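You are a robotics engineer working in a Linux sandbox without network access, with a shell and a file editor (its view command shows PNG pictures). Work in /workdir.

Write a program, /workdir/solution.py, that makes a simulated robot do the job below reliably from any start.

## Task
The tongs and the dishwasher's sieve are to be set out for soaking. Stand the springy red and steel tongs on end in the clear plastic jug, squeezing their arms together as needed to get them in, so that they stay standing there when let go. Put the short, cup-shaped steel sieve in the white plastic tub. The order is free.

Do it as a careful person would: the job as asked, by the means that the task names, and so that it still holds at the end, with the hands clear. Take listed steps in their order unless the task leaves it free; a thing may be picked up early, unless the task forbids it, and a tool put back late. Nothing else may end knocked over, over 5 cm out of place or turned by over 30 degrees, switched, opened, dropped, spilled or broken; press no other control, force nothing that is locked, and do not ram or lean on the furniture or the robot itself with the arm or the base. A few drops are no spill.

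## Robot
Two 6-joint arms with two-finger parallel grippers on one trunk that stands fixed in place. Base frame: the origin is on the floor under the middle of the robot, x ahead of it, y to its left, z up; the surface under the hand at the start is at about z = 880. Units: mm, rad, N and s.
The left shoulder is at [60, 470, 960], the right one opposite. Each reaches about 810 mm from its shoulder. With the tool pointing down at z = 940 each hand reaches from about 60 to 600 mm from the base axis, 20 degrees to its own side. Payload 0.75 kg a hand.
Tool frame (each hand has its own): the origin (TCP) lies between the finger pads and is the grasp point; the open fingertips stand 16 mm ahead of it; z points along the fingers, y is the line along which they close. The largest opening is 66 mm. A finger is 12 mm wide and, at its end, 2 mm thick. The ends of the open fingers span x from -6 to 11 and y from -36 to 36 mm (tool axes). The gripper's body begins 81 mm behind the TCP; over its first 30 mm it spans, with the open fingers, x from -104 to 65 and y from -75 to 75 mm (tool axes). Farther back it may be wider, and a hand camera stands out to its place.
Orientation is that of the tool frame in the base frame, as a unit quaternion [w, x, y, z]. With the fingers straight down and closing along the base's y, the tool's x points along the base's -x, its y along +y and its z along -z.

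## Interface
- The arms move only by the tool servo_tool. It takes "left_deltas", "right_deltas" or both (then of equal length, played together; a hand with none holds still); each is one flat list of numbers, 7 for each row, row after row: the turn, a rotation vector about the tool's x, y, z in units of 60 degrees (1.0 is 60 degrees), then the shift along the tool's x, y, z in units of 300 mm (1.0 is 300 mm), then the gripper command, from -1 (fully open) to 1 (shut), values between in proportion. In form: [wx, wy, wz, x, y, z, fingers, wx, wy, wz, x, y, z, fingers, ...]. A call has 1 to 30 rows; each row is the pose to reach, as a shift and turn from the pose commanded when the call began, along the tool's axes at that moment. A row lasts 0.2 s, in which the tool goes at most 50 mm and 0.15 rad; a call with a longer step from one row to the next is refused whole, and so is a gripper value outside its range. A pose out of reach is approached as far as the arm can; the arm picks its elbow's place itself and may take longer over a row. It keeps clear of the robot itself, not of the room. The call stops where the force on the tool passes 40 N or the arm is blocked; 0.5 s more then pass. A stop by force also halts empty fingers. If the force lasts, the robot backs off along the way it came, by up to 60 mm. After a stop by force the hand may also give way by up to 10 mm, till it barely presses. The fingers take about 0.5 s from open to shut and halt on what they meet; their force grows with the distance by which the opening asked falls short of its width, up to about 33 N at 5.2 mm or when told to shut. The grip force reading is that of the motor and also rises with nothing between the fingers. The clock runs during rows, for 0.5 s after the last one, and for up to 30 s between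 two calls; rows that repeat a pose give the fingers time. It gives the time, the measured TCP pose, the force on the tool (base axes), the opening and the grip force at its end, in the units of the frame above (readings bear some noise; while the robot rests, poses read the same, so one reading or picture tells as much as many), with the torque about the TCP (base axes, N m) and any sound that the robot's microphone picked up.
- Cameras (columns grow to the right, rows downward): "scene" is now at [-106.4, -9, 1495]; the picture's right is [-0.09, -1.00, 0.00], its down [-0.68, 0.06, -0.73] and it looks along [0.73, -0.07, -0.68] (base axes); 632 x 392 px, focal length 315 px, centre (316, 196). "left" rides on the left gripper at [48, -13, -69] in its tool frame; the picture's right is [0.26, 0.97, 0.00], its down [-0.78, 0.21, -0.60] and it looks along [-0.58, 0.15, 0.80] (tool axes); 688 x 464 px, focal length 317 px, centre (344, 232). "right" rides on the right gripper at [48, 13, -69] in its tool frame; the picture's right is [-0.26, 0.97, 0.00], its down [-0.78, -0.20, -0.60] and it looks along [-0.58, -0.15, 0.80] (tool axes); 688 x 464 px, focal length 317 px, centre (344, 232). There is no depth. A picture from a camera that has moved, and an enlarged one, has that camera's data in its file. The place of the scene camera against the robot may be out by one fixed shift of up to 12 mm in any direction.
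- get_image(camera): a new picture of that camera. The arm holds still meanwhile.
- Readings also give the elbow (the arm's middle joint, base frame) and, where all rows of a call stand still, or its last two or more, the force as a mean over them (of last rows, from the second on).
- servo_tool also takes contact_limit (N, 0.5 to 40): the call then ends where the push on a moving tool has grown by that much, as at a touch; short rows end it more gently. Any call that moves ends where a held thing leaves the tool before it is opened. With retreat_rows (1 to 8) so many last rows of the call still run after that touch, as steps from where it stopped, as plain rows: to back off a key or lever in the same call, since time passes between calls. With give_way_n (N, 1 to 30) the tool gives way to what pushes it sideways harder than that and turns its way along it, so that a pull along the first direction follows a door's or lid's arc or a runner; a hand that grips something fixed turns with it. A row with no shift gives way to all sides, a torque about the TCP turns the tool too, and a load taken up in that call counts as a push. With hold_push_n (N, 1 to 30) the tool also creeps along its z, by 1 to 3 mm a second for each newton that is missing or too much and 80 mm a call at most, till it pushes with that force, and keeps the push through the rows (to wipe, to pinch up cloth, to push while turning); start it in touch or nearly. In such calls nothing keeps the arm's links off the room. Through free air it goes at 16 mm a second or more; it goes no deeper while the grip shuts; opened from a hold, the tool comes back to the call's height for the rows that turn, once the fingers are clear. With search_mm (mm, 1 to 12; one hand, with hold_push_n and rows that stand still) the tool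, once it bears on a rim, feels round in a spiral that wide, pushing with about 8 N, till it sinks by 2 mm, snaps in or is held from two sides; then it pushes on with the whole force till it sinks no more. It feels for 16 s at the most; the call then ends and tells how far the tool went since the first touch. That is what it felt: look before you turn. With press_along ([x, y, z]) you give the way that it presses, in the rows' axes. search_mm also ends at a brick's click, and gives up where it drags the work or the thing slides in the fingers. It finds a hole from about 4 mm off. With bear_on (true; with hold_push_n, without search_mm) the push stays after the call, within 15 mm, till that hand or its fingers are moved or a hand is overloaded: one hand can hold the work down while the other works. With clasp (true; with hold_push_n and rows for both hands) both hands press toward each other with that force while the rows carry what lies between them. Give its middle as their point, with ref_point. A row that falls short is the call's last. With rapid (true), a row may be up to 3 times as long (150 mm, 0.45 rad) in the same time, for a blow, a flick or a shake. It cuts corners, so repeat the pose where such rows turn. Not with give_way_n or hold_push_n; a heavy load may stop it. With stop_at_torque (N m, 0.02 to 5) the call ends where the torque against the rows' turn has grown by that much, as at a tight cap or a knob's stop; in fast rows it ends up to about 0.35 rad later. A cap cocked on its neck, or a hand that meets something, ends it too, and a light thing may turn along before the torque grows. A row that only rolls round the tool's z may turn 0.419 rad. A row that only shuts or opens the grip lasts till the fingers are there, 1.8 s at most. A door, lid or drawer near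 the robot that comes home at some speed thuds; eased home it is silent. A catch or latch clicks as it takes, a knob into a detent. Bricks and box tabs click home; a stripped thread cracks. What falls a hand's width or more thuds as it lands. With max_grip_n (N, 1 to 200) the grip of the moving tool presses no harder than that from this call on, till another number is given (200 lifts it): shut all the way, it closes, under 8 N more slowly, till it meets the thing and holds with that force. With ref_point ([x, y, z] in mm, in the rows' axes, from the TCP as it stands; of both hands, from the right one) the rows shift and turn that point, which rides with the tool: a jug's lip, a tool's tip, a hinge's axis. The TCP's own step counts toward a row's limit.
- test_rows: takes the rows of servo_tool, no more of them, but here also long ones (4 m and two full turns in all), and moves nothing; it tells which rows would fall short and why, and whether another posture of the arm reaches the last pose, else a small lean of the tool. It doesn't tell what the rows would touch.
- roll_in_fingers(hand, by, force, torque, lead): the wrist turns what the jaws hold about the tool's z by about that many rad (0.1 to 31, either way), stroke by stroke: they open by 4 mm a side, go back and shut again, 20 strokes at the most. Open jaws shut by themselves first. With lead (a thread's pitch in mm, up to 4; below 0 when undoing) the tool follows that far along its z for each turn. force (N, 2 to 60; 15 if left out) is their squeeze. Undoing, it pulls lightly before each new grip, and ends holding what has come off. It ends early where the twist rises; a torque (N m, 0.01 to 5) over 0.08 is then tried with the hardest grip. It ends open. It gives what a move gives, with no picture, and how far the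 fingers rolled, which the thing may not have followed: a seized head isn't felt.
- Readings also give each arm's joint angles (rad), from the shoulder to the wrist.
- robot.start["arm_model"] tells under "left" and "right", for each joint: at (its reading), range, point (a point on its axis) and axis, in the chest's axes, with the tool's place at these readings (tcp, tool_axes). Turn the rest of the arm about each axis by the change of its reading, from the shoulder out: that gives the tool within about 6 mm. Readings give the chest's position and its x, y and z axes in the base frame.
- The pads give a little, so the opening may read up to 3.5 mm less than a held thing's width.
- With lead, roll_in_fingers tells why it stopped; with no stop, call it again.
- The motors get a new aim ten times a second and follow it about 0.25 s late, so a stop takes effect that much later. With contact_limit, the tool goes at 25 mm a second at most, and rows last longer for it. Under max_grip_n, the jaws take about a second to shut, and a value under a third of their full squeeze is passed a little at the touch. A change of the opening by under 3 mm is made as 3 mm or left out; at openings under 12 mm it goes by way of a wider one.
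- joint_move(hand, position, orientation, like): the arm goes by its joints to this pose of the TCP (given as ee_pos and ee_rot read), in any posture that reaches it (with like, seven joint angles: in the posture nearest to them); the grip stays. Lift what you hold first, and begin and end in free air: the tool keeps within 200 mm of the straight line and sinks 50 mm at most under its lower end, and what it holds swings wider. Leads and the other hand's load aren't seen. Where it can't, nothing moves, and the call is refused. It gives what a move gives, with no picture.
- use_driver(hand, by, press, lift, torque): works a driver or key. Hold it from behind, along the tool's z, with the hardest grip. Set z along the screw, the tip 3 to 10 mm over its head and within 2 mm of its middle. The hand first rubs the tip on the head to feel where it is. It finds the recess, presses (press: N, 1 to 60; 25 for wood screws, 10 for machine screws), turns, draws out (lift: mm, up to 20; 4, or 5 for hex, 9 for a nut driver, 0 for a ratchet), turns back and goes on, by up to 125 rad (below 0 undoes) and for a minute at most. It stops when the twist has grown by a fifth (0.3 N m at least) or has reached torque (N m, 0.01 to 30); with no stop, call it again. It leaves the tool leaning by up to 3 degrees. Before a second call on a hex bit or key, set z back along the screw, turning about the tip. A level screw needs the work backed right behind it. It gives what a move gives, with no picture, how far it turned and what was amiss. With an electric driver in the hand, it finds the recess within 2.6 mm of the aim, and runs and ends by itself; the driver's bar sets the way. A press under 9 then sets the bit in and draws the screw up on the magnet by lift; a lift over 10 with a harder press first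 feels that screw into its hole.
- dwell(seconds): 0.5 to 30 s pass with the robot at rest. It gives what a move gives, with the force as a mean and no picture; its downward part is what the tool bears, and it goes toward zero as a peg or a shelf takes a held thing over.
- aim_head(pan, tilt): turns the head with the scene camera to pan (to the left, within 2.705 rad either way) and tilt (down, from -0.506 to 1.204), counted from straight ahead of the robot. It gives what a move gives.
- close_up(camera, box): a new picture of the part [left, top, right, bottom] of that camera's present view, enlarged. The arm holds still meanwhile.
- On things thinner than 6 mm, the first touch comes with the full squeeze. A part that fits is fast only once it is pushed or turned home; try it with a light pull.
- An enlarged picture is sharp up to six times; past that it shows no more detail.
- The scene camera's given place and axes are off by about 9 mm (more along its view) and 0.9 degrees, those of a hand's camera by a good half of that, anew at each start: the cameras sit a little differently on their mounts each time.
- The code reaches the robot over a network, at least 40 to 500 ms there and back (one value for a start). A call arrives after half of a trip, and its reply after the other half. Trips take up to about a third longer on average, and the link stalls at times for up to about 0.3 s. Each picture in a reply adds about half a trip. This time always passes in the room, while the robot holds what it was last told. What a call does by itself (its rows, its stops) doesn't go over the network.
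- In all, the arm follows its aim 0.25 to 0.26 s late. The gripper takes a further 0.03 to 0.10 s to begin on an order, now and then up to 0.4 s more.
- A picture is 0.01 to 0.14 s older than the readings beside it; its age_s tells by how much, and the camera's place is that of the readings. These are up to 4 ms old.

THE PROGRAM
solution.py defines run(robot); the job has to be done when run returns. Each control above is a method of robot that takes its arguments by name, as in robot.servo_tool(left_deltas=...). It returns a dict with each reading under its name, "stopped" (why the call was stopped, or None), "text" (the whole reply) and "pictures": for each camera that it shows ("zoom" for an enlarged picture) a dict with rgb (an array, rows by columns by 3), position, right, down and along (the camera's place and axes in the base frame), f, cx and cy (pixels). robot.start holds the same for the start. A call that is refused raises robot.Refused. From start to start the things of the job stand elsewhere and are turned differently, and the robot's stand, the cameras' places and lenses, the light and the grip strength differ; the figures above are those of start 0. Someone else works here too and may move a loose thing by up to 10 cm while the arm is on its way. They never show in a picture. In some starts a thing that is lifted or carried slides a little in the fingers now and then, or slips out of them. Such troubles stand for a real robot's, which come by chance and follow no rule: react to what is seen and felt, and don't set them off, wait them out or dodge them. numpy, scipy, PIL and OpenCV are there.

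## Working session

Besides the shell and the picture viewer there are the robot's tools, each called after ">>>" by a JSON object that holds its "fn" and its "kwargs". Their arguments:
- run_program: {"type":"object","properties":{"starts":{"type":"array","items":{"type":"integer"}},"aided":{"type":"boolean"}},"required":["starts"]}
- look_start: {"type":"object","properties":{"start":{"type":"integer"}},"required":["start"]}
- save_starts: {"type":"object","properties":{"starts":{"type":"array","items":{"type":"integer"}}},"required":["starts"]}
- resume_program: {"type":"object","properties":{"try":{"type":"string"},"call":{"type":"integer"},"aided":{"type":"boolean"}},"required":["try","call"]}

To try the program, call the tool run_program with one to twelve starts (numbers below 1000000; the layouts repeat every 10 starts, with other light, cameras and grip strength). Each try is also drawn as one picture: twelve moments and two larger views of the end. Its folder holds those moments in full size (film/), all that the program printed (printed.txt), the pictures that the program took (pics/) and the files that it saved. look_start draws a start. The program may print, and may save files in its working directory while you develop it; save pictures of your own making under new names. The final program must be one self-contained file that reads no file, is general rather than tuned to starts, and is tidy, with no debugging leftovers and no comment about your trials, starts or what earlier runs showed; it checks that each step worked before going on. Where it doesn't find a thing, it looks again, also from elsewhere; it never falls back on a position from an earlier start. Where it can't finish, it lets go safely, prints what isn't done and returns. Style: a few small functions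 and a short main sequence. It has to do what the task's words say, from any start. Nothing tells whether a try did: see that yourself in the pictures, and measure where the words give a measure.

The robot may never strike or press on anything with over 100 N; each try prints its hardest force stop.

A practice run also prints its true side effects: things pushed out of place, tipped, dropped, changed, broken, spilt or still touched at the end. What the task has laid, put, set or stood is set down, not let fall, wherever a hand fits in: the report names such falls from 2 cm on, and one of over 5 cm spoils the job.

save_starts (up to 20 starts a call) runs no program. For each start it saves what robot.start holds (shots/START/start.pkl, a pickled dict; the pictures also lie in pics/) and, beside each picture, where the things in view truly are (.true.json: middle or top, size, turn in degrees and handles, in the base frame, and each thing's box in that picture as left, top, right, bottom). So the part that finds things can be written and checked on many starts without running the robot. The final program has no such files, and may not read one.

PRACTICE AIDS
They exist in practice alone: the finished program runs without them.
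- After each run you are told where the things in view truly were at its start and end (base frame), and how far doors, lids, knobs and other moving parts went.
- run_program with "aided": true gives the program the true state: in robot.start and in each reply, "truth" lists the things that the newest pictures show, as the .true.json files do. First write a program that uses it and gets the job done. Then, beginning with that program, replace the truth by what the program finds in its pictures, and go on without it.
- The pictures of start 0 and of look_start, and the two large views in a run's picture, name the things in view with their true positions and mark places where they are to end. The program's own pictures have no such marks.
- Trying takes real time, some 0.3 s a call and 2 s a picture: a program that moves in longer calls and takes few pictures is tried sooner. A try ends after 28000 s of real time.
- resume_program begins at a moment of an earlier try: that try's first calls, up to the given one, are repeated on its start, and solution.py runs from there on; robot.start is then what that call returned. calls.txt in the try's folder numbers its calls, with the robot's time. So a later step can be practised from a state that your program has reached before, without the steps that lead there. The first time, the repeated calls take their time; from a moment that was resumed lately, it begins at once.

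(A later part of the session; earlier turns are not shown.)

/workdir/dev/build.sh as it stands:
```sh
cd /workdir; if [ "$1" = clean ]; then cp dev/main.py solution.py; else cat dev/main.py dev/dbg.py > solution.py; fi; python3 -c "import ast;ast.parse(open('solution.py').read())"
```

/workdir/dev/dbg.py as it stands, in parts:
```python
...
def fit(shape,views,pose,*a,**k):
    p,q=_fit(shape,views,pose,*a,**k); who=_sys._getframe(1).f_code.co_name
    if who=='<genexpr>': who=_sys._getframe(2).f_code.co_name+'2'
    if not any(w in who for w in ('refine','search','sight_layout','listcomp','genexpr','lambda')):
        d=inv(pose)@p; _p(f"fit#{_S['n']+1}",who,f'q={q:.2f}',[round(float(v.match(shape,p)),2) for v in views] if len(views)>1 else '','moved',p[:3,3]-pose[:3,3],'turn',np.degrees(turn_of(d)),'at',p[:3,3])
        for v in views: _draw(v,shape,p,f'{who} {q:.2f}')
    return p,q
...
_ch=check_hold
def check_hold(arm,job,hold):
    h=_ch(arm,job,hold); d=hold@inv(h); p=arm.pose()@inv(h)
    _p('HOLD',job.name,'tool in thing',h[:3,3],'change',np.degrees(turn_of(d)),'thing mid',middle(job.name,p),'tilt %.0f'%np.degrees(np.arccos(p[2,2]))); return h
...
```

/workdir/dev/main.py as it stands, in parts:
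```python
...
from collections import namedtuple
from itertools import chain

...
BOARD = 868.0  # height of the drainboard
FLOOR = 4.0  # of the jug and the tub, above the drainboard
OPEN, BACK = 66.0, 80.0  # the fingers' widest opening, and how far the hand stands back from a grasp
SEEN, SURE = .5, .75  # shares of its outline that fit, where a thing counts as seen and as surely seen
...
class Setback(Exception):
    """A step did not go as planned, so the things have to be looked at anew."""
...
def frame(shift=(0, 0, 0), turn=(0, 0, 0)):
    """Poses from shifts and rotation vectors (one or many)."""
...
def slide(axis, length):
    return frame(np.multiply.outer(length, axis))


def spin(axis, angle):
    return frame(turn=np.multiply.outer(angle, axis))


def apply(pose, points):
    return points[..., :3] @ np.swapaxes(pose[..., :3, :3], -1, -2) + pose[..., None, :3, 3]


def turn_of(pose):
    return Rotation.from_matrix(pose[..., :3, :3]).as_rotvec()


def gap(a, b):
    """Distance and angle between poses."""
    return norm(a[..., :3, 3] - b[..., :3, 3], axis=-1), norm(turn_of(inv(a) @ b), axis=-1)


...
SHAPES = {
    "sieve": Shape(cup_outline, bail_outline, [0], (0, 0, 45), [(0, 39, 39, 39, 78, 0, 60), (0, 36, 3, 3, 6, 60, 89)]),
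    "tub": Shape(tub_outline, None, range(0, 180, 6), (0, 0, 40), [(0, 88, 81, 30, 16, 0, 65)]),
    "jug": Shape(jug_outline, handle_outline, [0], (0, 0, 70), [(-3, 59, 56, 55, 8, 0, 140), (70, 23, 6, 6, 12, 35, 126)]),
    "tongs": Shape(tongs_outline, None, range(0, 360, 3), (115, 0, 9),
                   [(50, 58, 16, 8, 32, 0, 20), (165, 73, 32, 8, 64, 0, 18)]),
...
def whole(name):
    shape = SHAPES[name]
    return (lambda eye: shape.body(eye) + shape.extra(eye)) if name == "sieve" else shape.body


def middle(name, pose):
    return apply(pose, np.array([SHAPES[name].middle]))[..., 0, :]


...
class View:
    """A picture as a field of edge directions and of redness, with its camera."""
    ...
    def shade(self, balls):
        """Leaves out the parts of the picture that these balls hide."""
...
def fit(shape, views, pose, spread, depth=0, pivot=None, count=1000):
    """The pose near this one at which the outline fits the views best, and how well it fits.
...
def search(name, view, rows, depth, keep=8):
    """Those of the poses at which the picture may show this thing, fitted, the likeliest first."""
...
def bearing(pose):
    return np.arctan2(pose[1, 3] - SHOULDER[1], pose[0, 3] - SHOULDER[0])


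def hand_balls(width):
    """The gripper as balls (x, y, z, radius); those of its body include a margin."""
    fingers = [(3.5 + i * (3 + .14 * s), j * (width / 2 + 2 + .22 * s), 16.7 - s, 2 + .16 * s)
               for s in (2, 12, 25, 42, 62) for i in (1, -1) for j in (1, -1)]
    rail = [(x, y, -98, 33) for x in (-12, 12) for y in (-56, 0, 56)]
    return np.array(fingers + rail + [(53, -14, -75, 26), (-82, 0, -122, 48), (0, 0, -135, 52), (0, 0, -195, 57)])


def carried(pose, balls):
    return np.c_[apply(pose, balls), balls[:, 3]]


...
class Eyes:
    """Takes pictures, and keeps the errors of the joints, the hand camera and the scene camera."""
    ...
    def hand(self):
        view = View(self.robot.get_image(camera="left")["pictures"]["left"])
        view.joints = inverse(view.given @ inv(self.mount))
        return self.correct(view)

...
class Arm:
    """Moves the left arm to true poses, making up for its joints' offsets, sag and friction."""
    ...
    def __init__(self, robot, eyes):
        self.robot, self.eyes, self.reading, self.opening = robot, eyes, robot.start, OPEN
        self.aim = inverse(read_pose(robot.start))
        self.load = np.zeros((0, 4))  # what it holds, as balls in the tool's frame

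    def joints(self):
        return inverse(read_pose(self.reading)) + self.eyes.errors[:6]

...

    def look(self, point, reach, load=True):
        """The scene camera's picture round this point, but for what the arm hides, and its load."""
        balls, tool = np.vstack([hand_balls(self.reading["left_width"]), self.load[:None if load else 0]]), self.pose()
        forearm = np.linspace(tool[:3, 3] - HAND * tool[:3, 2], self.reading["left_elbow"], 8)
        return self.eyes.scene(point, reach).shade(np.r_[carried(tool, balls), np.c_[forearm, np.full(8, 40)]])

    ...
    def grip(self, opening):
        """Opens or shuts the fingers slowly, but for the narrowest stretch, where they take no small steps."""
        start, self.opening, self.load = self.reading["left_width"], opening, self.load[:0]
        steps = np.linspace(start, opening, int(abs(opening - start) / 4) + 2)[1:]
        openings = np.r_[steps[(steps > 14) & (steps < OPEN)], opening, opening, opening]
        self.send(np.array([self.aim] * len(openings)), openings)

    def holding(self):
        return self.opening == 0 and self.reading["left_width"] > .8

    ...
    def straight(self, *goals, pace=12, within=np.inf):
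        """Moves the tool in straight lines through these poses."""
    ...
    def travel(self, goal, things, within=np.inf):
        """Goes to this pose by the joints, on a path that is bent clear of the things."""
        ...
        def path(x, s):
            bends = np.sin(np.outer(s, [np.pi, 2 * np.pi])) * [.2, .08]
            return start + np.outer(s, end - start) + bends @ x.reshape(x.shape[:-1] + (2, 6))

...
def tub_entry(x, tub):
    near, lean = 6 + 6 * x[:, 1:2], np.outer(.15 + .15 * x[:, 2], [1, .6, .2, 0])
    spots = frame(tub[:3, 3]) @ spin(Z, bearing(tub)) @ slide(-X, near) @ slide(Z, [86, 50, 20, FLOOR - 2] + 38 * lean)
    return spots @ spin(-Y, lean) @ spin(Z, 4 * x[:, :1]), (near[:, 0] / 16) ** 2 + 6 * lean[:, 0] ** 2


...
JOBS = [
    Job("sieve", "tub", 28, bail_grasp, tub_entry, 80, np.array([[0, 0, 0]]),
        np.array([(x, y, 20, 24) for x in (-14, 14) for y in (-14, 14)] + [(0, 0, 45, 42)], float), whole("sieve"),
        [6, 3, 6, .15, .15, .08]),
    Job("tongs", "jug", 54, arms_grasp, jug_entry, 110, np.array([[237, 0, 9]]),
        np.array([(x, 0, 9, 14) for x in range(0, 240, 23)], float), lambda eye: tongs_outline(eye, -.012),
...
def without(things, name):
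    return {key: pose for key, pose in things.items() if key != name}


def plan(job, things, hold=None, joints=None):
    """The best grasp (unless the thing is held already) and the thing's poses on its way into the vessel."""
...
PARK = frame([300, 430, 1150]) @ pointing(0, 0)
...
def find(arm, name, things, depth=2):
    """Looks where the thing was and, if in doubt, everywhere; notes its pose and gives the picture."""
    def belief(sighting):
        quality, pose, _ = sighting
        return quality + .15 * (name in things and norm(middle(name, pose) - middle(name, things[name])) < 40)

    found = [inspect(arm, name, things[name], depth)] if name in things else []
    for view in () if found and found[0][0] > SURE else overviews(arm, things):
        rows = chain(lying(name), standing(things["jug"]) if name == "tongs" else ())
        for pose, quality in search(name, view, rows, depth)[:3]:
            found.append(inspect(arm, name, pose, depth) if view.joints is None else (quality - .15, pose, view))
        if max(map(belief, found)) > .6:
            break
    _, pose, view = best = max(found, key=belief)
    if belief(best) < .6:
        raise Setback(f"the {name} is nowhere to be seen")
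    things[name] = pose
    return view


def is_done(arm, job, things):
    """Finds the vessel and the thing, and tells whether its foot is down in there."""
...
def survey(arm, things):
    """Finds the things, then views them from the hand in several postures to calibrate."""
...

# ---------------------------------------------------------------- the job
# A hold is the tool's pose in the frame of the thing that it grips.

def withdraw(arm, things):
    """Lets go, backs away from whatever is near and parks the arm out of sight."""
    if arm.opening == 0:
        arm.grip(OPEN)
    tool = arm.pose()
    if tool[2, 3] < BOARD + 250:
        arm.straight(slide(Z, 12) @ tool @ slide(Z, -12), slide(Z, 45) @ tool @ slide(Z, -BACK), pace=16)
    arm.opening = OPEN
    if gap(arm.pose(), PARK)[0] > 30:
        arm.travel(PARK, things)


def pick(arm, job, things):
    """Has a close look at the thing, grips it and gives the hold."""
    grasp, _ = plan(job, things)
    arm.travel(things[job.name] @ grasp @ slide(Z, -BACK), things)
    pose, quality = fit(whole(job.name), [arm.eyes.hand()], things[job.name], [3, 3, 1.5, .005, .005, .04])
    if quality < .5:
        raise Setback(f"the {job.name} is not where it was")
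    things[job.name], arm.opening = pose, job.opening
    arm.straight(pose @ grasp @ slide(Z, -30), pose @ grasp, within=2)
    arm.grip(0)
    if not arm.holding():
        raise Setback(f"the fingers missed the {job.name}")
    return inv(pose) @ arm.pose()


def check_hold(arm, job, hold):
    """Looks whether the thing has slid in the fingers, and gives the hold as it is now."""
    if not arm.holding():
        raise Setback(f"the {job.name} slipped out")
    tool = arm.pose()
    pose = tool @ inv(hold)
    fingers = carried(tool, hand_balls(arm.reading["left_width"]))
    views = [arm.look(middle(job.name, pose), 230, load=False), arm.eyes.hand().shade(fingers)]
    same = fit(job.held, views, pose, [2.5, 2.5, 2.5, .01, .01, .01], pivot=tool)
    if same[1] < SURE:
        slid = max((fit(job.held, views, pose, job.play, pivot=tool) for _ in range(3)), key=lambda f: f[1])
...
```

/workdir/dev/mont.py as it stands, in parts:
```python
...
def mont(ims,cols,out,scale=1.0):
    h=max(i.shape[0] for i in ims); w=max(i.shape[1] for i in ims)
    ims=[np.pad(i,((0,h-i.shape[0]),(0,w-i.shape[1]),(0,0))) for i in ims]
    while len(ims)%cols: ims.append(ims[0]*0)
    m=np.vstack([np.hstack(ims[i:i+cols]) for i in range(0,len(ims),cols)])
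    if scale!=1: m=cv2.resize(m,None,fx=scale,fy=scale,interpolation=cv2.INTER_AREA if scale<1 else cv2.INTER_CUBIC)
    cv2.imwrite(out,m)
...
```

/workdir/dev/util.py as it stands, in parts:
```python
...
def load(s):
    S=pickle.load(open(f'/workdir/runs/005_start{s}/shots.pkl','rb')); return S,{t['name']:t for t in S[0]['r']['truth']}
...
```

View /workdir/dev/b.png

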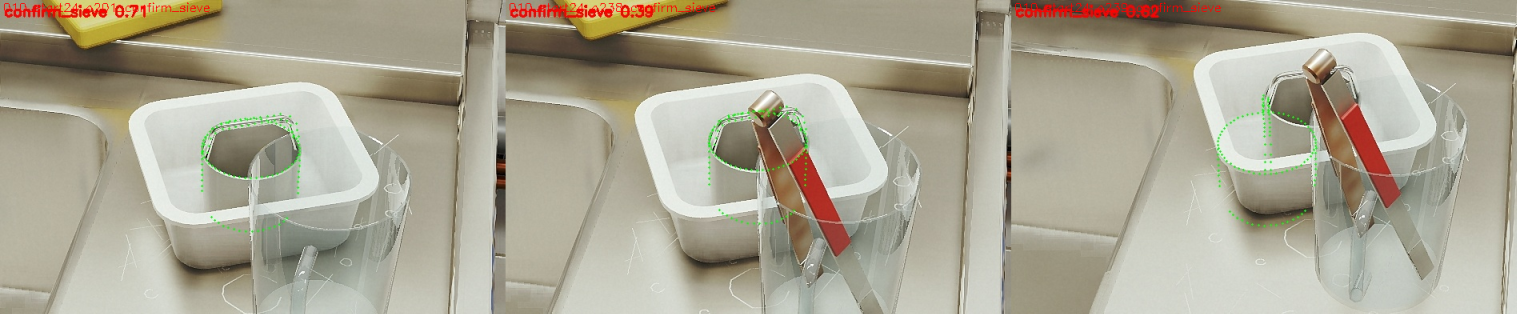

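```bash
cd /workdir; python3 - <<'E'
s=open('dev/main.py').read()
def rep(a,b):
    global s
    assert s.count(a)==1,(s.count(a),a)
    s=s.replace(a,b)
rep('''    rail = [(x, y, -98, 33)''','''    fingers += [(8, j * (width / 2 + .009 * s * s), 16.7 - s, .19 * s) for s in (35, 46, 54, 61) for j in (1, -1)]
    rail = [(x, y, -98, 33)''')
open('dev/main.py','w').write(s)
E
cat > dev/t_m.py <<'E'
import sys,pickle,numpy as np,cv2
sys.path.insert(0,'/workdir/dev'); import main as M; from mont import mont
ims=[]
for st,n,w in ((28,19,2.5),(29,27,2.5),(27,19,2.5),(21,36,2.5),(29,61,16),(21,61,16)):
    v=[v for v in pickle.load(open(f'/workdir/runs/010_start{st}/views.pkl','rb')) if v['n']==n][0]
    V=M.View(v['pic']); V.camera=v['camera']; tool=V.camera@M.inv(M.MOUNT)
    V.shade(M.carried(tool,M.hand_balls(w)))
    im=v['pic']['rgb'][...,::-1].astype(float); im[...,2]+=70*(1-V.clear); ims.append(np.clip(im,0,255).astype(np.uint8))
mont(ims,3,'/workdir/dev/a.png',.7)
E
python3 dev/t_m.py
```

```text
(no output)
```

View /workdir/dev/a.png

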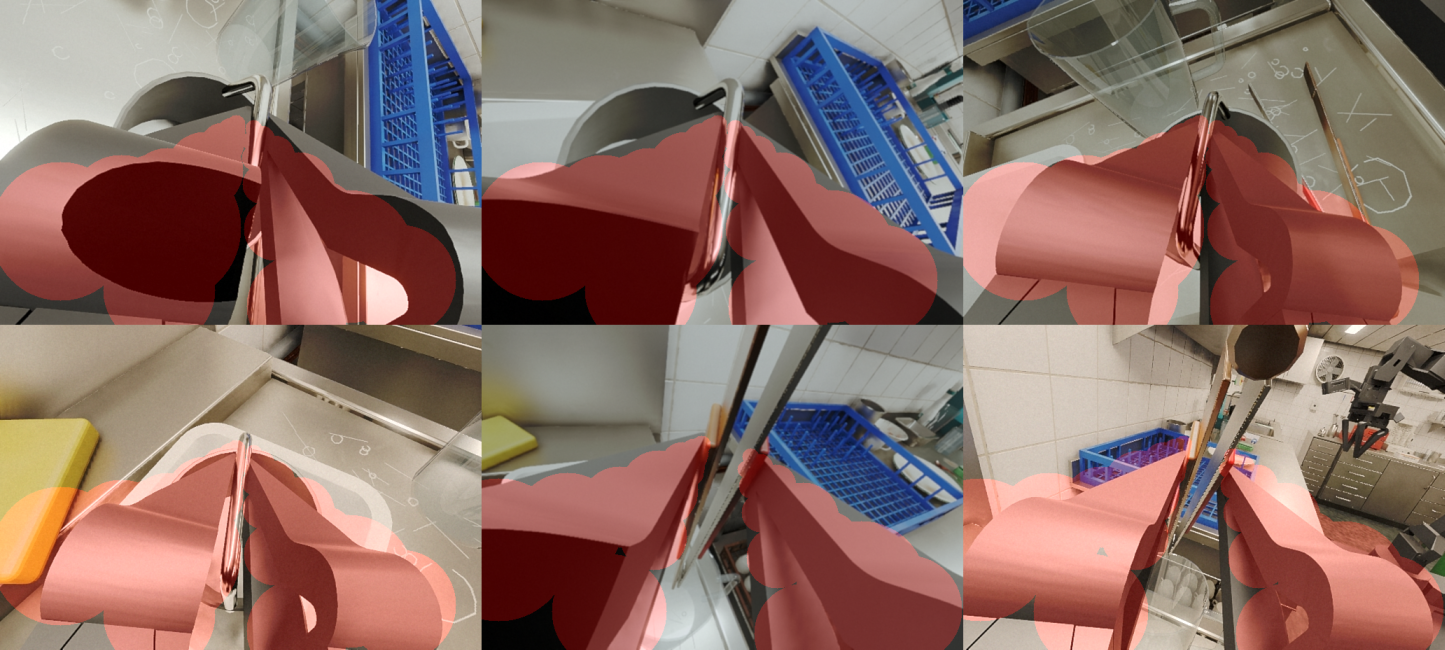

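```bash
cd /workdir; cat > dev/holds.py <<'E'
import sys,glob,re,numpy as np
for d in sorted(glob.glob(f'/workdir/runs/{sys.argv[1]}_start*')):
    out=[];same=None;best=None;tilt={}
    for l in open(d+'/log.txt'):
        m=re.search(r'truth \S+ (tongs|sieve) \[.*?\] \S+ (\S+)',l)
        if m: tilt[m[1]]=m[2]
        m=re.search(r'check_hold(2?) q=(\S+) .*turn \[(.*?)\]',l)
        if m:
            v=(float(m[2]),np.linalg.norm([float(x) for x in m[3].split()]))
            if not m[1]: same,best=v,None
            elif best is None or v[0]>best[0]: best=v
        m=re.search(r'HOLD (\S+).* tilt (\S+)',l)
        if m:
            out.append(f"{m[1][0]}{same[0]:.2f}"+(f"{best[0]-same[0]:+.2f}@{best[1]:.0f}" if best else '')+(f"!{m[2]}/{tilt[m[1]]}" if abs(float(m[2])-float(tilt[m[1]]))>4 else ''))
    print(d[-7:],' '.join(out[:16]).replace('0.','.'))
E
python3 dev/holds.py 010
```

```text
start21 s.63+.03@5 s.55+.03@3 s.51+.05@6 s.68-.01@0 t.80 t.38+.35@6 t.78 t.73+.00@1
start24 s.69-.02@4 s.29+.32@26 s.32+.27@24 s.57+.01@3 s.57+.02@3 s.56+.04@3 s.33+.24@26 s.57+.07@1 s.57+.06@7 s.58+.05@7 s.55+.08@7 s.37+.23@25 s.53+.04@2 s.50+.06@2 s.55-.39@7 s.60-.07@2
start27 s.75 s.70+.01@3 s.71+.03@8 s.71-.03@2 t.83 t.72+.01@1 t.76 t.76
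start28 s.20+.05@3 s.37+.03@1 s.36+.02@4 s.35+.04@1 t.75+.03@3 t.80 t.76 t.71+.02@1
start29 s.51+.07@4 s.45+.01@1 s.51+.02@1 s.49+.01@2 t.82 t.70+.03@1 t.60+.01@1 t.51-.01@6
```

```bash
cd /workdir; python3 - <<'E'
s=open('dev/main.py').read()
def rep(a,b):
    global s
    assert s.count(a)==1,(s.count(a),a)
    s=s.replace(a,b)
rep('''    near, lean = 6 + 6 * x[:, 1:2], np.outer(.15 + .15 * x[:, 2], [1, .6, .2, 0])
    spots = frame(tub[:3, 3]) @ spin(Z, bearing(tub)) @ slide(-X, near) @ slide(Z, [86, 50, 20, FLOOR - 2] + 38 * lean)
    return spots @ spin(-Y, lean) @ spin(Z, 4 * x[:, :1]), (near[:, 0] / 16) ** 2 + 6 * lean[:, 0] ** 2
''','''    near, lean, askew = 6 + 6 * x[:, 1:2], np.outer(.15 + .15 * x[:, 2], [1, .6, .2, 0]), .55 * x[:, 3:] ** 3
    heights = [86, 50, 20, FLOOR - 2] + 35 * (lean + abs(askew))
    spots = frame(tub[:3, 3]) @ spin(Z, bearing(tub)) @ slide(-X, near) @ slide(Z, heights)
    cost = (near / 16) ** 2 + 6 * lean ** 2 + 30 * askew ** 2
    return spots @ spin(-Y, lean) @ spin(Z, 4 * x[:, :1]) @ slide(-X, 20 * askew) @ spin(Y, askew), cost[:, 0]
''')
i=s.index('# ---------------------------------------------------------------- the job')
s=s[:i]+'''# ---------------------------------------------------------------- the job

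def withdraw(arm, things):
    """Lets go, backs away from whatever is near and parks the arm out of sight."""
    if arm.opening == 0:
        arm.grip(OPEN)
    tool = arm.pose()
    if tool[2, 3] < BOARD + 250:
        arm.straight(slide(Z, 12) @ tool @ slide(Z, -12), slide(Z, 45) @ tool @ slide(Z, -BACK), pace=16)
    arm.opening = OPEN
    if gap(arm.pose(), PARK)[0] > 30:
        arm.travel(PARK, things)


def pick(arm, job, things):
    """Has a close look at the thing and grips it."""
    grasp, _ = plan(job, things)
    arm.travel(things[job.name] @ grasp @ slide(Z, -BACK), things)
    pose, quality = fit(whole(job.name), [arm.eyes.hand()], things[job.name], [3, 3, 1.5, .005, .005, .04])
    if quality < SEEN:
        raise Setback(f"the hand camera does not find the {job.name} where expected")
    things[job.name], arm.opening = pose, job.opening
    arm.straight(pose @ grasp @ slide(Z, -30), pose @ grasp, within=2)
    arm.grip(0)
    if not arm.holding():
        raise Setback(f"the fingers missed the {job.name}")
    arm.hold = inv(pose) @ arm.pose()


def check_hold(arm, job):
    """Looks whether the thing has slid in the fingers, and notes the hold as it is now."""
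    if not arm.holding():
        raise Setback(f"the {job.name} slipped out")
    tool, pose = arm.pose(), arm.held()
    fingers = carried(tool, hand_balls(arm.reading["left_width"]))
    views = [arm.look(middle(job.name, pose), 230, load=False), arm.eyes.hand().shade(fingers)]
    same, quality = fit(job.held, views, pose, [2.5, 2.5, 2.5, .01, .01, .01], pivot=tool)
    slides = [fit(job.held, views, pose, job.play, pivot=tool) for _ in range(3 if quality < SURE else 0)]
    pose, _ = max([(same if quality > SEEN else pose, max(quality, .2) + .13), *slides], key=lambda f: f[1])
    arm.hold = inv(pose) @ tool
    arm.load = carried(inv(arm.hold), job.load)


def lift(arm, job, height):
    """Raises the held thing until its foot is this high above the drainboard."""
    rise = BOARD + height - apply(arm.held(), job.foot)[0, 2]
    arm.straight(slide(Z, max(rise, 0)) @ arm.pose(), pace=16)
    check_hold(arm, job)


def lower(arm, job, things):
    """Carries the thing over its vessel and down to its floor, looking at both on the way."""
    vessel, entry = things[job.vessel], plan(job, things, arm.hold, arm.joints())[1]
    arm.travel(entry[0] @ arm.hold, without(things, job.name), within=7)
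    for pose, below in zip(entry, entry[1:]):
        before = arm.hold
        check_hold(arm, job)
        find(arm, job.vessel, things)
        if gap(vessel, things[job.vessel])[0] > 12:
            raise Setback(f"the {job.vessel} has moved")
        if gap(before, arm.hold)[1] > .25:
            raise Setback(f"the {job.name} turned in the fingers")
        if norm(apply(inv(arm.hold), job.foot) - apply(inv(before), job.foot)) > 12:
            arm.straight(pose @ arm.hold, within=7)
        if np.allclose(below, entry[-1]):
            arm.straight(below @ arm.hold, pace=7)
        else:
            arm.straight(below @ arm.hold, within=7)


def put_back(arm, job, things, first):
    """Sets the thing down where it lay, so that it turns on its foot back into the first hold."""
    tool, slid, s = things[job.name] @ first, inv(arm.hold) @ first, np.linspace(1, 0, 5)[:, None]
    feet = apply(tool @ frame(s * slid[:3, 3], s * turn_of(slid)) @ inv(first), job.foot)[:, 0]
    way = frame(feet[-1] - feet) @ tool
    arm.travel(slide(Z, 50) @ way[0], without(things, job.name))
    arm.straight(*way)
    arm.hold = first


def transfer(arm, job, things):
    """Brings the thing into its vessel; where that keeps failing, it is put back."""
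    pick(arm, job, things)
    first, height = arm.hold, job.lift
    for tries in range(7):
        try:
            lift(arm, job, height)
            if tries < 4:
                lower(arm, job, things)
            else:
                put_back(arm, job, things, first)
            things[job.name] = arm.held()
            return arm.grip(job.opening)
        except Setback as trouble:
            if not arm.holding():
                raise
            print(trouble)
            height = SHAPES[job.vessel].solids[0][-1] + 15


def run(robot):
    arm, things, left, surveyed = Arm(robot, Eyes(robot)), {}, JOBS, False
    for _ in range(12):
        try:
            withdraw(arm, things)
            if not surveyed:
                survey(arm, things)
                surveyed = True
                continue
            left = [job for job in left if not is_done(arm, job, things)]
            if not left:
                return
            transfer(arm, left[0], things)
        except (Setback, robot.Refused) as trouble:
            print(trouble)
    with suppress(Setback, robot.Refused):
        withdraw(arm, things)
    print("Not done:", ", ".join(f"the {job.name} into the {job.vessel}" for job in left))
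'''
rep('from itertools import chain','from contextlib import suppress\nfrom itertools import chain')
rep('''        self.load = np.zeros((0, 4))  # what it holds, as balls in the tool's frame
''','''        self.hold = np.eye(4)  # the tool's pose in the frame of the thing that it grips
        self.load = np.zeros((0, 4))  # that thing as balls in the tool's frame
''')
rep('''    def look(self, point''','''    def held(self):
        return self.pose() @ inv(self.hold)

    def look(self, point''')
rep('f"the {name} is nowhere to be seen"','f"no sight of the {name}"')
rep('jug_entry, 110,','jug_entry, 120,')
open('dev/main.py','w').write(s)
d=open('dev/dbg.py').read()
d=d.replace("""def check_hold(arm,job,hold):
    h=_ch(arm,job,hold); d=hold@inv(h)""","""def check_hold(arm,job):
    hold=arm.hold; _ch(arm,job); h=arm.hold; d=hold@inv(h)""")
d=d.replace("if who=='<genexpr>': who=_sys._getframe(2).f_code.co_name+'2'","if who=='<genexpr>': who=_sys._getframe(2).f_code.co_name+'2'\n    if who=='check_hold' and a[0][3]!=.01: who+='2'")
open('dev/dbg.py','w').write(d)
E
sh dev/build.sh; cat dev/t_p.py | head -40
```

```text
from main import *
from util import *
import time
def desc(T):
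    z=T[:3,2]; return f"az{np.degrees(np.arctan2(z[1],z[0])):.0f} t{np.degrees(np.arccos(-z[2])):.0f}"
for s in range(10):
    S,T=load(s); things={n:level(truth(n,T)) for n in SHAPES}
    for job in JOBS:
        t0=time.time(); g,way=plan(job,things); way=way@g; c=0; pick=things[job.name]@g; o=without(things,job.name); b=hand_balls(job.opening)
        print(s,job.name,f'cost {c:.1f}',desc(pick),'->',desc(way[0]),desc(way[-1]),'q',inverse(pick),inverse(way[0]),inverse(way[-1]),'room',clearance(np.array([pick,way[-1]]),b,o),f'{clearance(pick,b,things):.0f} x{pick[0,3]:.0f} {time.time()-t0:.1f}s')
        if job.name=='sieve': things['sieve']=way[-1]@inv(g)
```

```bash
cd /workdir; python3 - <<'E'
s=open('dev/main.py').read()
def rep(a,b):
    global s
    assert s.count(a)==1,(s.count(a),a)
    s=s.replace(a,b)
rep('''    for pose, below in zip(entry, entry[1:]):''','''    for pose, below, pace, within in zip(entry, entry[1:], (12, 12, 7), (7, 7, np.inf)):''')
rep('''        if np.allclose(below, entry[-1]):
            arm.straight(below @ arm.hold, pace=7)
        else:
            arm.straight(below @ arm.hold, within=7)
''','''        arm.straight(below @ arm.hold, pace=pace, within=within)
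''')
open('dev/main.py','w').write(s)
E
sh dev/build.sh
```

```text
(no output)
```

>>> {"fn": "run_program", "kwargs": {"starts": [30,31,32,33,34,35,36,37,38,39,44,47], "aided": true}}

```text
start 30: the program ran to its end; ended at 197 s after 127 calls; force stops 0; side effects: none; picture: runs/011_start30/film.png
truly, at the start (base frame, mm): serving tongs middle [336.0, 150.0, 877.0], turned -90.0 degrees; dosing jug middle [654.0, 56.0, 938.0], turned -144.0 degrees; tank sieve middle [441.0, 100.0, 912.0], turned 70.0 degrees; food tub middle [719.0, 227.0, 900.0], turned 177.0 degrees; tongs' arm middle [370.0, 150.0, 876.0], turned to -0.0 degrees (shut 0.0, open 15.0); fork drawer middle [396.0, -557.0, 737.0], slid to 0.0 (shut 0.0, open 368.0)
truly, at the end (base frame, mm): serving tongs middle [662.0, 95.0, 989.0], turned -53.0 degrees; dosing jug middle [654.0, 55.0, 938.0], turned -144.0 degrees; tank sieve middle [718.0, 224.0, 916.0], turned 116.0 degrees; food tub middle [719.0, 227.0, 900.0], turned 177.0 degrees; fork drawer middle [396.0, -557.0, 737.0], slid to 0.0 (shut 0.0, open 368.0)
truly, parts that move: tongs' arm turns from 0 (shut) to 15 (open) degrees: -0 at the start, -0 to 15 on the way, 1.1 at the end; fork drawer slides from 0 (shut) to 368 (open) mm: 0 at the start, 0 to 0 on the way, 0 at the end; spray gun turns from -35 (shut) to 35 (open) degrees: 0 at the start, 0 to 0 on the way, 0 at the end; swivel spout turns from -50 (shut) to 4 (open) degrees: 0 at the start, 0 to 0 on the way, 0 at the end; spray hose turns from -40 (shut) to 40 (open) degrees: 0 at the start, 0 to 0 on the way, 0 at the end; cold tap head turns from 0 (shut) to 90 (open) degrees: 0 at the start, 0 to 0 on the way, 0 at the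 end

start 31: the program ran to its end; ended at 212 s after 108 calls; force stops 0; side effects: none; picture: runs/011_start31/film.png
truly, at the start (base frame, mm): serving tongs middle [377.0, 37.0, 877.0], turned -95.0 degrees; dosing jug middle [543.0, -50.0, 938.0], turned -176.0 degrees; tank sieve middle [500.0, 91.0, 912.0], turned -107.0 degrees; food tub middle [704.0, 128.0, 900.0], turned 8.0 degrees; tongs' arm middle [411.0, 35.0, 876.0], turned to -0.0 degrees (shut 0.0, open 15.0)
truly, at the end (base frame, mm): serving tongs middle [469.0, -3.0, 989.0], turned -34.0 degrees; dosing jug middle [466.0, -30.0, 938.0], turned -175.0 degrees; tank sieve middle [705.0, 129.0, 916.0], turned -58.0 degrees; food tub middle [704.0, 128.0, 900.0], turned 8.0 degrees; spray gun trigger middle [745.0, 427.0, 1181.0], turned to -0.0 degrees (shut 0.0, open 7.0); spray gun middle [745.0, 397.0, 1162.0], turned to 0.0 degrees (shut -35.0, open 35.0); swivel spout middle [746.0, 480.0, 1167.0], turned to 0.0 degrees (shut -50.0, open 4.0)
truly, parts that move: tongs' arm turns from 0 (shut) to 15 (open) degrees: -0 at the start, -0 to 15 on the way, 0.4 at the end; spray gun trigger turns from 0 (shut) to 7 (open) degrees: -0 at the start, -0 to -0 on the way, -0 at the end; spray gun turns from -35 (shut) to 35 (open) degrees: 0 at the start, 0 to 0 on the way, 0 at the end; swivel spout turns from -50 (shut) to 4 (open) degrees: 0 at the start, 0 to 0 on the way, 0 at the end; cold tap head turns from 0 (shut) to 90 (open) degrees: 0 at the start, 0 to 0 on the way, 0 at the end; spout valve turns from 0 (shut) to 90 (open) degrees: 90 at the start, 90 to 90 on the way, 90 at the end; spray hose turns from -40 (shut) to 40 (open) degrees: 0 at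 the start, 0 to 0 on the way, 0 at the end

start 32: the program ran to its end; ended at 247 s after 118 calls; force stops 0; side effects: none; picture: runs/011_start32/film.png
truly, at the start (base frame, mm): serving tongs middle [339.0, 171.0, 877.0], turned -91.0 degrees; dosing jug middle [503.0, 65.0, 938.0], turned 65.0 degrees; tank sieve middle [513.0, 223.0, 912.0], turned -2.0 degrees; food tub middle [713.0, 181.0, 900.0], turned -1.0 degrees; tongs' arm middle [373.0, 171.0, 876.0], turned to -0.0 degrees (shut 0.0, open 15.0); fork drawer middle [396.0, -557.0, 737.0], slid to 0.0 (shut 0.0, open 368.0)
truly, at the end (base frame, mm): serving tongs middle [479.0, 72.0, 989.0], turned -32.0 degrees; dosing jug middle [503.0, 64.0, 938.0], turned 64.0 degrees; tank sieve middle [707.0, 179.0, 916.0], turned -20.0 degrees; food tub middle [713.0, 181.0, 900.0], turned -1.0 degrees; spray gun middle [745.0, 497.0, 1162.0], turned to 0.0 degrees (shut -35.0, open 35.0); fork drawer middle [396.0, -557.0, 737.0], slid to 0.0 (shut 0.0, open 368.0); spray gun trigger middle [745.0, 527.0, 1181.0], turned to -0.0 degrees (shut 0.0, open 7.0); tongs' arm middle [462.0, 45.0, 989.0], turned to 0.7 degrees (shut 0.0, open 15.0)
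truly, parts that move: tongs' arm turns from 0 (shut) to 15 (open) degrees: -0 at the start, -0 to 15 on the way, 0.7 at the end; fork drawer slides from 0 (shut) to 368 (open) mm: 0 at the start, 0 to 0 on the way, 0 at the end; spray gun turns from -35 (shut) to 35 (open) degrees: 0 at the start, 0 to 0 on the way, 0 at the end; spray gun trigger turns from 0 (shut) to 7 (open) degrees: -0 at the start, -0 to -0 on the way, -0 at the end; cold tap head turns from 0 (shut) to 90 (open) degrees: 0 at the start, 0 to 0 on the way, 0 at the end; spout valve turns from 0 (shut) to 90 (open) degrees: 90 at the start, 90 to 90 on the way, 90 at the end; hot tap head turns from 0 (shut) to 90 (open) degrees: 0 at the start, 0 to 0 on the way, 0 at the end; spray hose turns from -40 (shut) to 40 (open) degrees: 0 at the start, 0 to 0 on the way, 0 at the end
the fingers missed the tongs

start 33: the program ran to its end; ended at 223 s after 102 calls; force stops 0; side effects: none; picture: runs/011_start33/film.png
truly, at the start (base frame, mm): serving tongs middle [336.0, 50.0, 877.0], turned -90.0 degrees; dosing jug middle [592.0, -48.0, 938.0], turned 12.0 degrees; tank sieve middle [431.0, 55.0, 912.0], turned -88.0 degrees; food tub middle [705.0, 110.0, 900.0], turned -2.0 degrees; swivel spout middle [746.0, 480.0, 1167.0], turned to 0.0 degrees (shut -50.0, open 4.0); spray gun trigger middle [745.0, 427.0, 1181.0], turned to -0.0 degrees (shut 0.0, open 7.0)
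truly, at the end (base frame, mm): serving tongs middle [574.0, -23.0, 989.0], turned -69.0 degrees; dosing jug middle [593.0, -48.0, 938.0], turned 12.0 degrees; tank sieve middle [699.0, 115.0, 916.0], turned -62.0 degrees; food tub middle [705.0, 110.0, 900.0], turned -2.0 degrees; spray gun trigger middle [745.0, 427.0, 1181.0], turned to -0.0 degrees (shut 0.0, open 7.0); spray gun middle [745.0, 397.0, 1162.0], turned to 0.0 degrees (shut -35.0, open 35.0); swivel spout middle [746.0, 480.0, 1167.0], turned to 0.0 degrees (shut -50.0, open 4.0)
truly, parts that move: swivel spout turns from -50 (shut) to 4 (open) degrees: 0 at the start, 0 to 0 on the way, 0 at the end; spray gun trigger turns from 0 (shut) to 7 (open) degrees: -0 at the start, -0 to -0 on the way, -0 at the end; spray gun turns from -35 (shut) to 35 (open) degrees: 0 at the start, 0 to 0 on the way, 0 at the end; tongs' arm turns from 0 (shut) to 15 (open) degrees: -0 at the start, -0 to 15 on the way, 0.6 at the end; cold tap head turns from 0 (shut) to 90 (open) degrees: 0 at the start, 0 to 0 on the way, 0 at the end; spout valve turns from 0 (shut) to 90 (open) degrees: 90 at the start, 90 to 90 on the way, 90 at the end; hot tap head turns from 0 (shut) to 90 (open) degrees: 0 at the start, 0 to 0 on the way, 0 at the end; spray hose turns from -40 (shut) to 40 (open) degrees: 0 at the start, 0 to 0 on the way, 0 at the end

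start 34: the program ran to its end; ended at 209 s after 110 calls; force stops 0; side effects: none; picture: runs/011_start34/film.png
truly, at the start (base frame, mm): serving tongs middle [336.0, 100.0, 877.0], turned -90.0 degrees; dosing jug middle [451.0, 48.0, 938.0], turned 174.0 degrees; tank sieve middle [477.0, 196.0, 912.0], turned -89.0 degrees; food tub middle [648.0, 115.0, 900.0], turned 114.0 degrees; tongs' arm middle [370.0, 100.0, 876.0], turned to -0.0 degrees (shut 0.0, open 15.0)
truly, at the end (base frame, mm): serving tongs middle [455.0, 72.0, 989.0], turned -39.0 degrees; dosing jug middle [451.0, 48.0, 938.0], turned 174.0 degrees; tank sieve middle [652.0, 115.0, 916.0], turned -62.0 degrees; food tub middle [648.0, 115.0, 900.0], turned 114.0 degrees; tongs' arm middle [434.0, 46.0, 989.0], turned to 0.2 degrees (shut 0.0, open 15.0); spray gun middle [745.0, 447.0, 1162.0], turned to 0.0 degrees (shut -35.0, open 35.0); spray gun trigger middle [745.0, 477.0, 1181.0], turned to -0.0 degrees (shut 0.0, open 7.0); swivel spout middle [746.0, 530.0, 1167.0], turned to 0.0 degrees (shut -50.0, open 4.0)
truly, parts that move: tongs' arm turns from 0 (shut) to 15 (open) degrees: -0 at the start, -0 to 15 on the way, 0.2 at the end; spray gun turns from -35 (shut) to 35 (open) degrees: 0 at the start, 0 to 0 on the way, 0 at the end; cold tap head turns from 0 (shut) to 90 (open) degrees: 0 at the start, 0 to 0 on the way, 0 at the end; swivel spout turns from -50 (shut) to 4 (open) degrees: 0 at the start, 0 to 0 on the way, 0 at the end; spray gun trigger turns from 0 (shut) to 7 (open) degrees: -0 at the start, -0 to -0 on the way, -0 at the end
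the arm stopped: stopped in row 6 (left hand): the held thing left the tool; the commanded pose is now the measured one

start 35: the program ran to its end; ended at 368 s after 226 calls; force stops 3, the hardest at 40 N; side effects: none; picture: runs/011_start35/film.png
truly, at the start (base frame, mm): serving tongs middle [336.0, 150.0, 877.0], turned -90.0 degrees; dosing jug middle [462.0, 79.0, 938.0], turned 94.0 degrees; tank sieve middle [512.0, 243.0, 912.0], turned -32.0 degrees; food tub middle [713.0, 138.0, 900.0], turned 78.0 degrees; tongs' arm middle [370.0, 150.0, 876.0], turned to -0.0 degrees (shut 0.0, open 15.0); fork drawer middle [396.0, -557.0, 737.0], slid to 0.0 (shut 0.0, open 368.0)
truly, at the end (base frame, mm): serving tongs middle [475.0, 101.0, 989.0], turned -30.0 degrees; dosing jug middle [487.0, 95.0, 938.0], turned 105.0 degrees; tank sieve middle [706.0, 139.0, 916.0], turned -32.0 degrees; food tub middle [713.0, 138.0, 900.0], turned 78.0 degrees; tongs' arm middle [459.0, 72.0, 990.0], turned to 0.5 degrees (shut 0.0, open 15.0); fork drawer middle [396.0, -557.0, 737.0], slid to 0.0 (shut 0.0, open 368.0); spray gun middle [745.0, 497.0, 1162.0], turned to 0.0 degrees (shut -35.0, open 35.0); spray gun trigger middle [745.0, 527.0, 1181.0], turned to -0.0 degrees (shut 0.0, open 7.0)
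truly, parts that move: tongs' arm turns from 0 (shut) to 15 (open) degrees: -0 at the start, -0 to 15 on the way, 0.5 at the end; fork drawer slides from 0 (shut) to 368 (open) mm: 0 at the start, 0 to 0 on the way, 0 at the end; spray gun turns from -35 (shut) to 35 (open) degrees: 0 at the start, 0 to 0 on the way, 0 at the end; spray gun trigger turns from 0 (shut) to 7 (open) degrees: -0 at the start, -0 to -0 on the way, -0 at the end
the jug has moved
the arm stopped: stopped in row 7 (left hand): the force on the tool passed its limit at 40 N (the readings are from after the stop); the commanded pose is now the measured one
the arm stopped: stopped in row 4 (left hand): the force on the tool passed its limit at 40 N (the readings are from after the stop); the commanded pose is now the measured one
the arm stopped: stopped in row 3 (left hand): the force on the tool passed its limit at 40 N (the readings are from after the stop); the commanded pose is now the measured one

start 36: the program ran to its end; ended at 221 s after 112 calls; force stops 0; side effects: none; picture: runs/011_start36/film.png
truly, at the start (base frame, mm): serving tongs middle [336.0, 50.0, 877.0], turned -90.0 degrees; dosing jug middle [560.0, -54.0, 938.0], turned -90.0 degrees; tank sieve middle [427.0, 21.0, 912.0], turned 53.0 degrees; food tub middle [667.0, 119.0, 900.0], turned -13.0 degrees; tongs' arm middle [370.0, 50.0, 876.0], turned to -0.0 degrees (shut 0.0, open 15.0)
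truly, at the end (base frame, mm): serving tongs middle [561.0, -3.0, 989.0], turned -70.0 degrees; dosing jug middle [560.0, -55.0, 938.0], turned -90.0 degrees; tank sieve middle [661.0, 121.0, 916.0], turned 102.0 degrees; food tub middle [667.0, 119.0, 900.0], turned -13.0 degrees; spray gun trigger middle [745.0, 427.0, 1181.0], turned to -0.0 degrees (shut 0.0, open 7.0); spray gun middle [745.0, 397.0, 1162.0], turned to 0.0 degrees (shut -35.0, open 35.0); swivel spout middle [746.0, 480.0, 1167.0], turned to 0.0 degrees (shut -50.0, open 4.0)
truly, parts that move: tongs' arm turns from 0 (shut) to 15 (open) degrees: -0 at the start, -0 to 15 on the way, -0 at the end; spray gun trigger turns from 0 (shut) to 7 (open) degrees: -0 at the start, -0 to -0 on the way, -0 at the end; spray gun turns from -35 (shut) to 35 (open) degrees: 0 at the start, 0 to 0 on the way, 0 at the end; swivel spout turns from -50 (shut) to 4 (open) degrees: 0 at the start, 0 to 0 on the way, 0 at the end; cold tap head turns from 0 (shut) to 90 (open) degrees: 0 at the start, 0 to 0 on the way, 0 at the end; spout valve turns from 0 (shut) to 90 (open) degrees: 90 at the start, 90 to 90 on the way, 90 at the end; spray hose turns from -40 (shut) to 40 (open) degrees: 0 at the start, 0 to 0 on the way, 0 at the end
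the hand camera does not find the sieve where expected

start 37: the program ran to its end; ended at 219 s after 99 calls; force stops 0; side effects: none; picture: runs/011_start37/film.png
truly, at the start (base frame, mm): serving tongs middle [404.0, 198.0, 877.0], turned -92.0 degrees; dosing jug middle [539.0, 58.0, 938.0], turned 170.0 degrees; tank sieve middle [511.0, 215.0, 912.0], turned 64.0 degrees; food tub middle [719.0, 186.0, 900.0], turned 178.0 degrees; tongs' arm middle [438.0, 198.0, 876.0], turned to -0.0 degrees (shut 0.0, open 15.0); fork drawer middle [396.0, -557.0, 737.0], slid to 0.0 (shut 0.0, open 368.0)
truly, at the end (base frame, mm): serving tongs middle [556.0, 85.0, 989.0], turned -60.0 degrees; dosing jug middle [539.0, 58.0, 938.0], turned 170.0 degrees; tank sieve middle [713.0, 187.0, 916.0], turned 116.0 degrees; food tub middle [719.0, 186.0, 900.0], turned 178.0 degrees; fork drawer middle [396.0, -557.0, 737.0], slid to 0.0 (shut 0.0, open 368.0)
truly, parts that move: tongs' arm turns from 0 (shut) to 15 (open) degrees: -0 at the start, -0 to 15 on the way, 0.3 at the end; fork drawer slides from 0 (shut) to 368 (open) mm: 0 at the start, 0 to 0 on the way, 0 at the end; spray gun turns from -35 (shut) to 35 (open) degrees: 0 at the start, 0 to 0 on the way, 0 at the end; spout valve turns from 0 (shut) to 90 (open) degrees: 90 at the start, 90 to 90 on the way, 90 at the end; spray hose turns from -40 (shut) to 40 (open) degrees: 0 at the start, 0 to 0 on the way, 0 at the end; cold tap head turns from 0 (shut) to 90 (open) degrees: 0 at the start, 0 to 0 on the way, 0 at the end

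start 38: the program ran to its end; ended at 212 s after 117 calls; force stops 0; side effects: none; picture: runs/011_start38/film.png
truly, at the start (base frame, mm): serving tongs middle [336.0, 50.0, 877.0], turned -90.0 degrees; dosing jug middle [650.0, -43.0, 938.0], turned 32.0 degrees; tank sieve middle [448.0, 42.0, 912.0], turned 177.0 degrees; food tub middle [719.0, 134.0, 900.0], turned 0.0 degrees; tongs' arm middle [370.0, 50.0, 876.0], turned to -0.0 degrees (shut 0.0, open 15.0)
truly, at the end (base frame, mm): serving tongs middle [633.0, -23.0, 989.0], turned -60.0 degrees; dosing jug middle [651.0, -43.0, 938.0], turned 33.0 degrees; tank sieve middle [714.0, 140.0, 916.0], turned 164.0 degrees; food tub middle [719.0, 134.0, 900.0], turned 0.0 degrees; spray gun trigger middle [745.0, 427.0, 1181.0], turned to -0.0 degrees (shut 0.0, open 7.0); spray gun middle [745.0, 397.0, 1162.0], turned to 0.0 degrees (shut -35.0, open 35.0)
truly, parts that move: tongs' arm turns from 0 (shut) to 15 (open) degrees: -0 at the start, -0 to 15 on the way, 0.5 at the end; spray gun turns from -35 (shut) to 35 (open) degrees: 0 at the start, 0 to 0 on the way, 0 at the end; swivel spout turns from -50 (shut) to 4 (open) degrees: 0 at the start, 0 to 0 on the way, 0 at the end; hot tap head turns from 0 (shut) to 90 (open) degrees: 0 at the start, 0 to 0 on the way, 0 at the end; spray hose turns from -40 (shut) to 40 (open) degrees: 0 at the start, 0 to 0 on the way, 0 at the end; spray gun trigger turns from 0 (shut) to 7 (open) degrees: -0 at the start, -0 to -0 on the way, -0 at the end; cold tap head turns from 0 (shut) to 90 (open) degrees: 0 at the start, 0 to 0 on the way, 0 at the end
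the hand camera does not find the sieve where expected

start 39: the program ran to its end; ended at 225 s after 119 calls; force stops 0; side effects: none; picture: runs/011_start39/film.png
truly, at the start (base frame, mm): serving tongs middle [336.0, 150.0, 877.0], turned -90.0 degrees; dosing jug middle [522.0, 51.0, 938.0], turned -100.0 degrees; tank sieve middle [419.0, 207.0, 912.0], turned 92.0 degrees; food tub middle [730.0, 173.0, 900.0], turned -87.0 degrees; tongs' arm middle [370.0, 150.0, 876.0], turned to -0.0 degrees (shut 0.0, open 15.0); fork drawer middle [396.0, -557.0, 737.0], slid to 0.0 (shut 0.0, open 368.0)
truly, at the end (base frame, mm): serving tongs middle [505.0, 94.0, 989.0], turned -24.0 degrees; dosing jug middle [522.0, 51.0, 938.0], turned -100.0 degrees; tank sieve middle [722.0, 174.0, 916.0], turned 145.0 degrees; food tub middle [730.0, 173.0, 900.0], turned -87.0 degrees; fork drawer middle [396.0, -557.0, 737.0], slid to 0.0 (shut 0.0, open 368.0); tongs' arm middle [491.0, 64.0, 990.0], turned to 0.0 degrees (shut 0.0, open 15.0)
truly, parts that move: tongs' arm turns from 0 (shut) to 15 (open) degrees: -0 at the start, -0 to 15 on the way, 0 at the end; fork drawer slides from 0 (shut) to 368 (open) mm: 0 at the start, 0 to 0 on the way, 0 at the end; spray gun turns from -35 (shut) to 35 (open) degrees: 0 at the start, 0 to 0 on the way, 0 at the end; swivel spout turns from -50 (shut) to 4 (open) degrees: 0 at the start, 0 to 0 on the way, 0 at the end; cold tap head turns from 0 (shut) to 90 (open) degrees: 0 at the start, 0 to 0 on the way, 0 at the end; spout valve turns from 0 (shut) to 90 (open) degrees: 90 at the start, 90 to 90 on the way, 90 at the end; spray hose turns from -40 (shut) to 40 (open) degrees: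 0 at the start, 0 to 0 on the way, 0 at the end
the sieve turned in the fingers

start 44: the program ran to its end; ended at 622 s after 256 calls; force stops 1, the hardest at 40 N; side effects: dosing jug was pushed out of place; used tongs is still touched; used tongs arm is still touched; picture: runs/011_start44/film.png
truly, at the start (base frame, mm): serving tongs middle [336.0, 100.0, 877.0], turned -90.0 degrees; dosing jug middle [451.0, 48.0, 938.0], turned 174.0 degrees; tank sieve middle [477.0, 196.0, 912.0], turned -89.0 degrees; food tub middle [648.0, 115.0, 900.0], turned 114.0 degrees; tongs' arm middle [370.0, 100.0, 876.0], turned to -0.0 degrees (shut 0.0, open 15.0)
truly, at the end (base frame, mm): serving tongs middle [315.0, 452.0, 1138.0], turned -25.0 degrees; dosing jug middle [533.0, -7.0, 938.0], turned -170.0 degrees; tank sieve middle [648.0, 117.0, 916.0], turned -63.0 degrees; food tub middle [653.0, 117.0, 900.0], turned 116.0 degrees; tongs' arm middle [318.0, 485.0, 1133.0], turned to -0.0 degrees (shut 0.0, open 15.0); spray gun middle [745.0, 447.0, 1162.0], turned to 0.0 degrees (shut -35.0, open 35.0); spray gun trigger middle [745.0, 477.0, 1181.0], turned to -0.0 degrees (shut 0.0, open 7.0); swivel spout middle [746.0, 530.0, 1167.0], turned to 0.0 degrees (shut -50.0, open 4.0)
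truly, parts that move: tongs' arm turns from 0 (shut) to 15 (open) degrees: -0 at the start, -0 to -0 on the way, -0 at the end; spray gun turns from -35 (shut) to 35 (open) degrees: 0 at the start, 0 to 0 on the way, 0 at the end; spray gun trigger turns from 0 (shut) to 7 (open) degrees: -0 at the start, -0 to -0 on the way, -0 at the end; cold tap head turns from 0 (shut) to 90 (open) degrees: 0 at the start, 0 to 0 on the way, 0 at the end; swivel spout turns from -50 (shut) to 4 (open) degrees: 0 at the start, 0 to 0 on the way, 0 at the end
the jug has moved
the jug has moved
the jug has moved
the arm stopped: stopped in row 22 (left hand): the force on the tool passed its limit at 40 N (the readings are from after the stop); the commanded pose is now the measured one
the hand camera does not find the tongs where expected
the hand camera does not find the tongs where expected
the hand camera does not find the tongs where expected
the hand camera does not find the tongs where expected
the hand camera does not find the tongs where expected
the hand camera does not find the tongs where expected
the hand camera does not find the tongs where expected
the hand camera does not find the tongs where expected
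Not done: the tongs into the jug

start 47: the program ran to its end; ended at 209 s after 99 calls; force stops 0; side effects: none; picture: runs/011_start47/film.png
truly, at the start (base frame, mm): serving tongs middle [404.0, 198.0, 877.0], turned -92.0 degrees; dosing jug middle [539.0, 58.0, 938.0], turned 170.0 degrees; tank sieve middle [511.0, 215.0, 912.0], turned 64.0 degrees; food tub middle [719.0, 186.0, 900.0], turned 178.0 degrees; tongs' arm middle [438.0, 198.0, 876.0], turned to -0.0 degrees (shut 0.0, open 15.0); fork drawer middle [396.0, -557.0, 737.0], slid to 0.0 (shut 0.0, open 368.0)
truly, at the end (base frame, mm): serving tongs middle [559.0, 86.0, 989.0], turned -63.0 degrees; dosing jug middle [539.0, 58.0, 938.0], turned 170.0 degrees; tank sieve middle [714.0, 185.0, 916.0], turned 116.0 degrees; food tub middle [719.0, 186.0, 900.0], turned 178.0 degrees; fork drawer middle [396.0, -557.0, 737.0], slid to 0.0 (shut 0.0, open 368.0); tongs' arm middle [529.0, 71.0, 990.0], turned to 0.1 degrees (shut 0.0, open 15.0)
truly, parts that move: tongs' arm turns from 0 (shut) to 15 (open) degrees: -0 at the start, -0 to 15 on the way, 0.1 at the end; fork drawer slides from 0 (shut) to 368 (open) mm: 0 at the start, 0 to 0 on the way, 0 at the end; spray gun turns from -35 (shut) to 35 (open) degrees: 0 at the start, 0 to 0 on the way, 0 at the end; swivel spout turns from -50 (shut) to 4 (open) degrees: 0 at the start, 0 to 0 on the way, 0 at the end; cold tap head turns from 0 (shut) to 90 (open) degrees: 0 at the start, 0 to 0 on the way, 0 at the end; hot tap head turns from 0 (shut) to 90 (open) degrees: 0 at the start, 0 to 0 on the way, 0 at the end; spray hose turns from -40 (shut) to 40 (open) degrees: 0 at the start, 0 to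 0 on the way, 0 at the end
```

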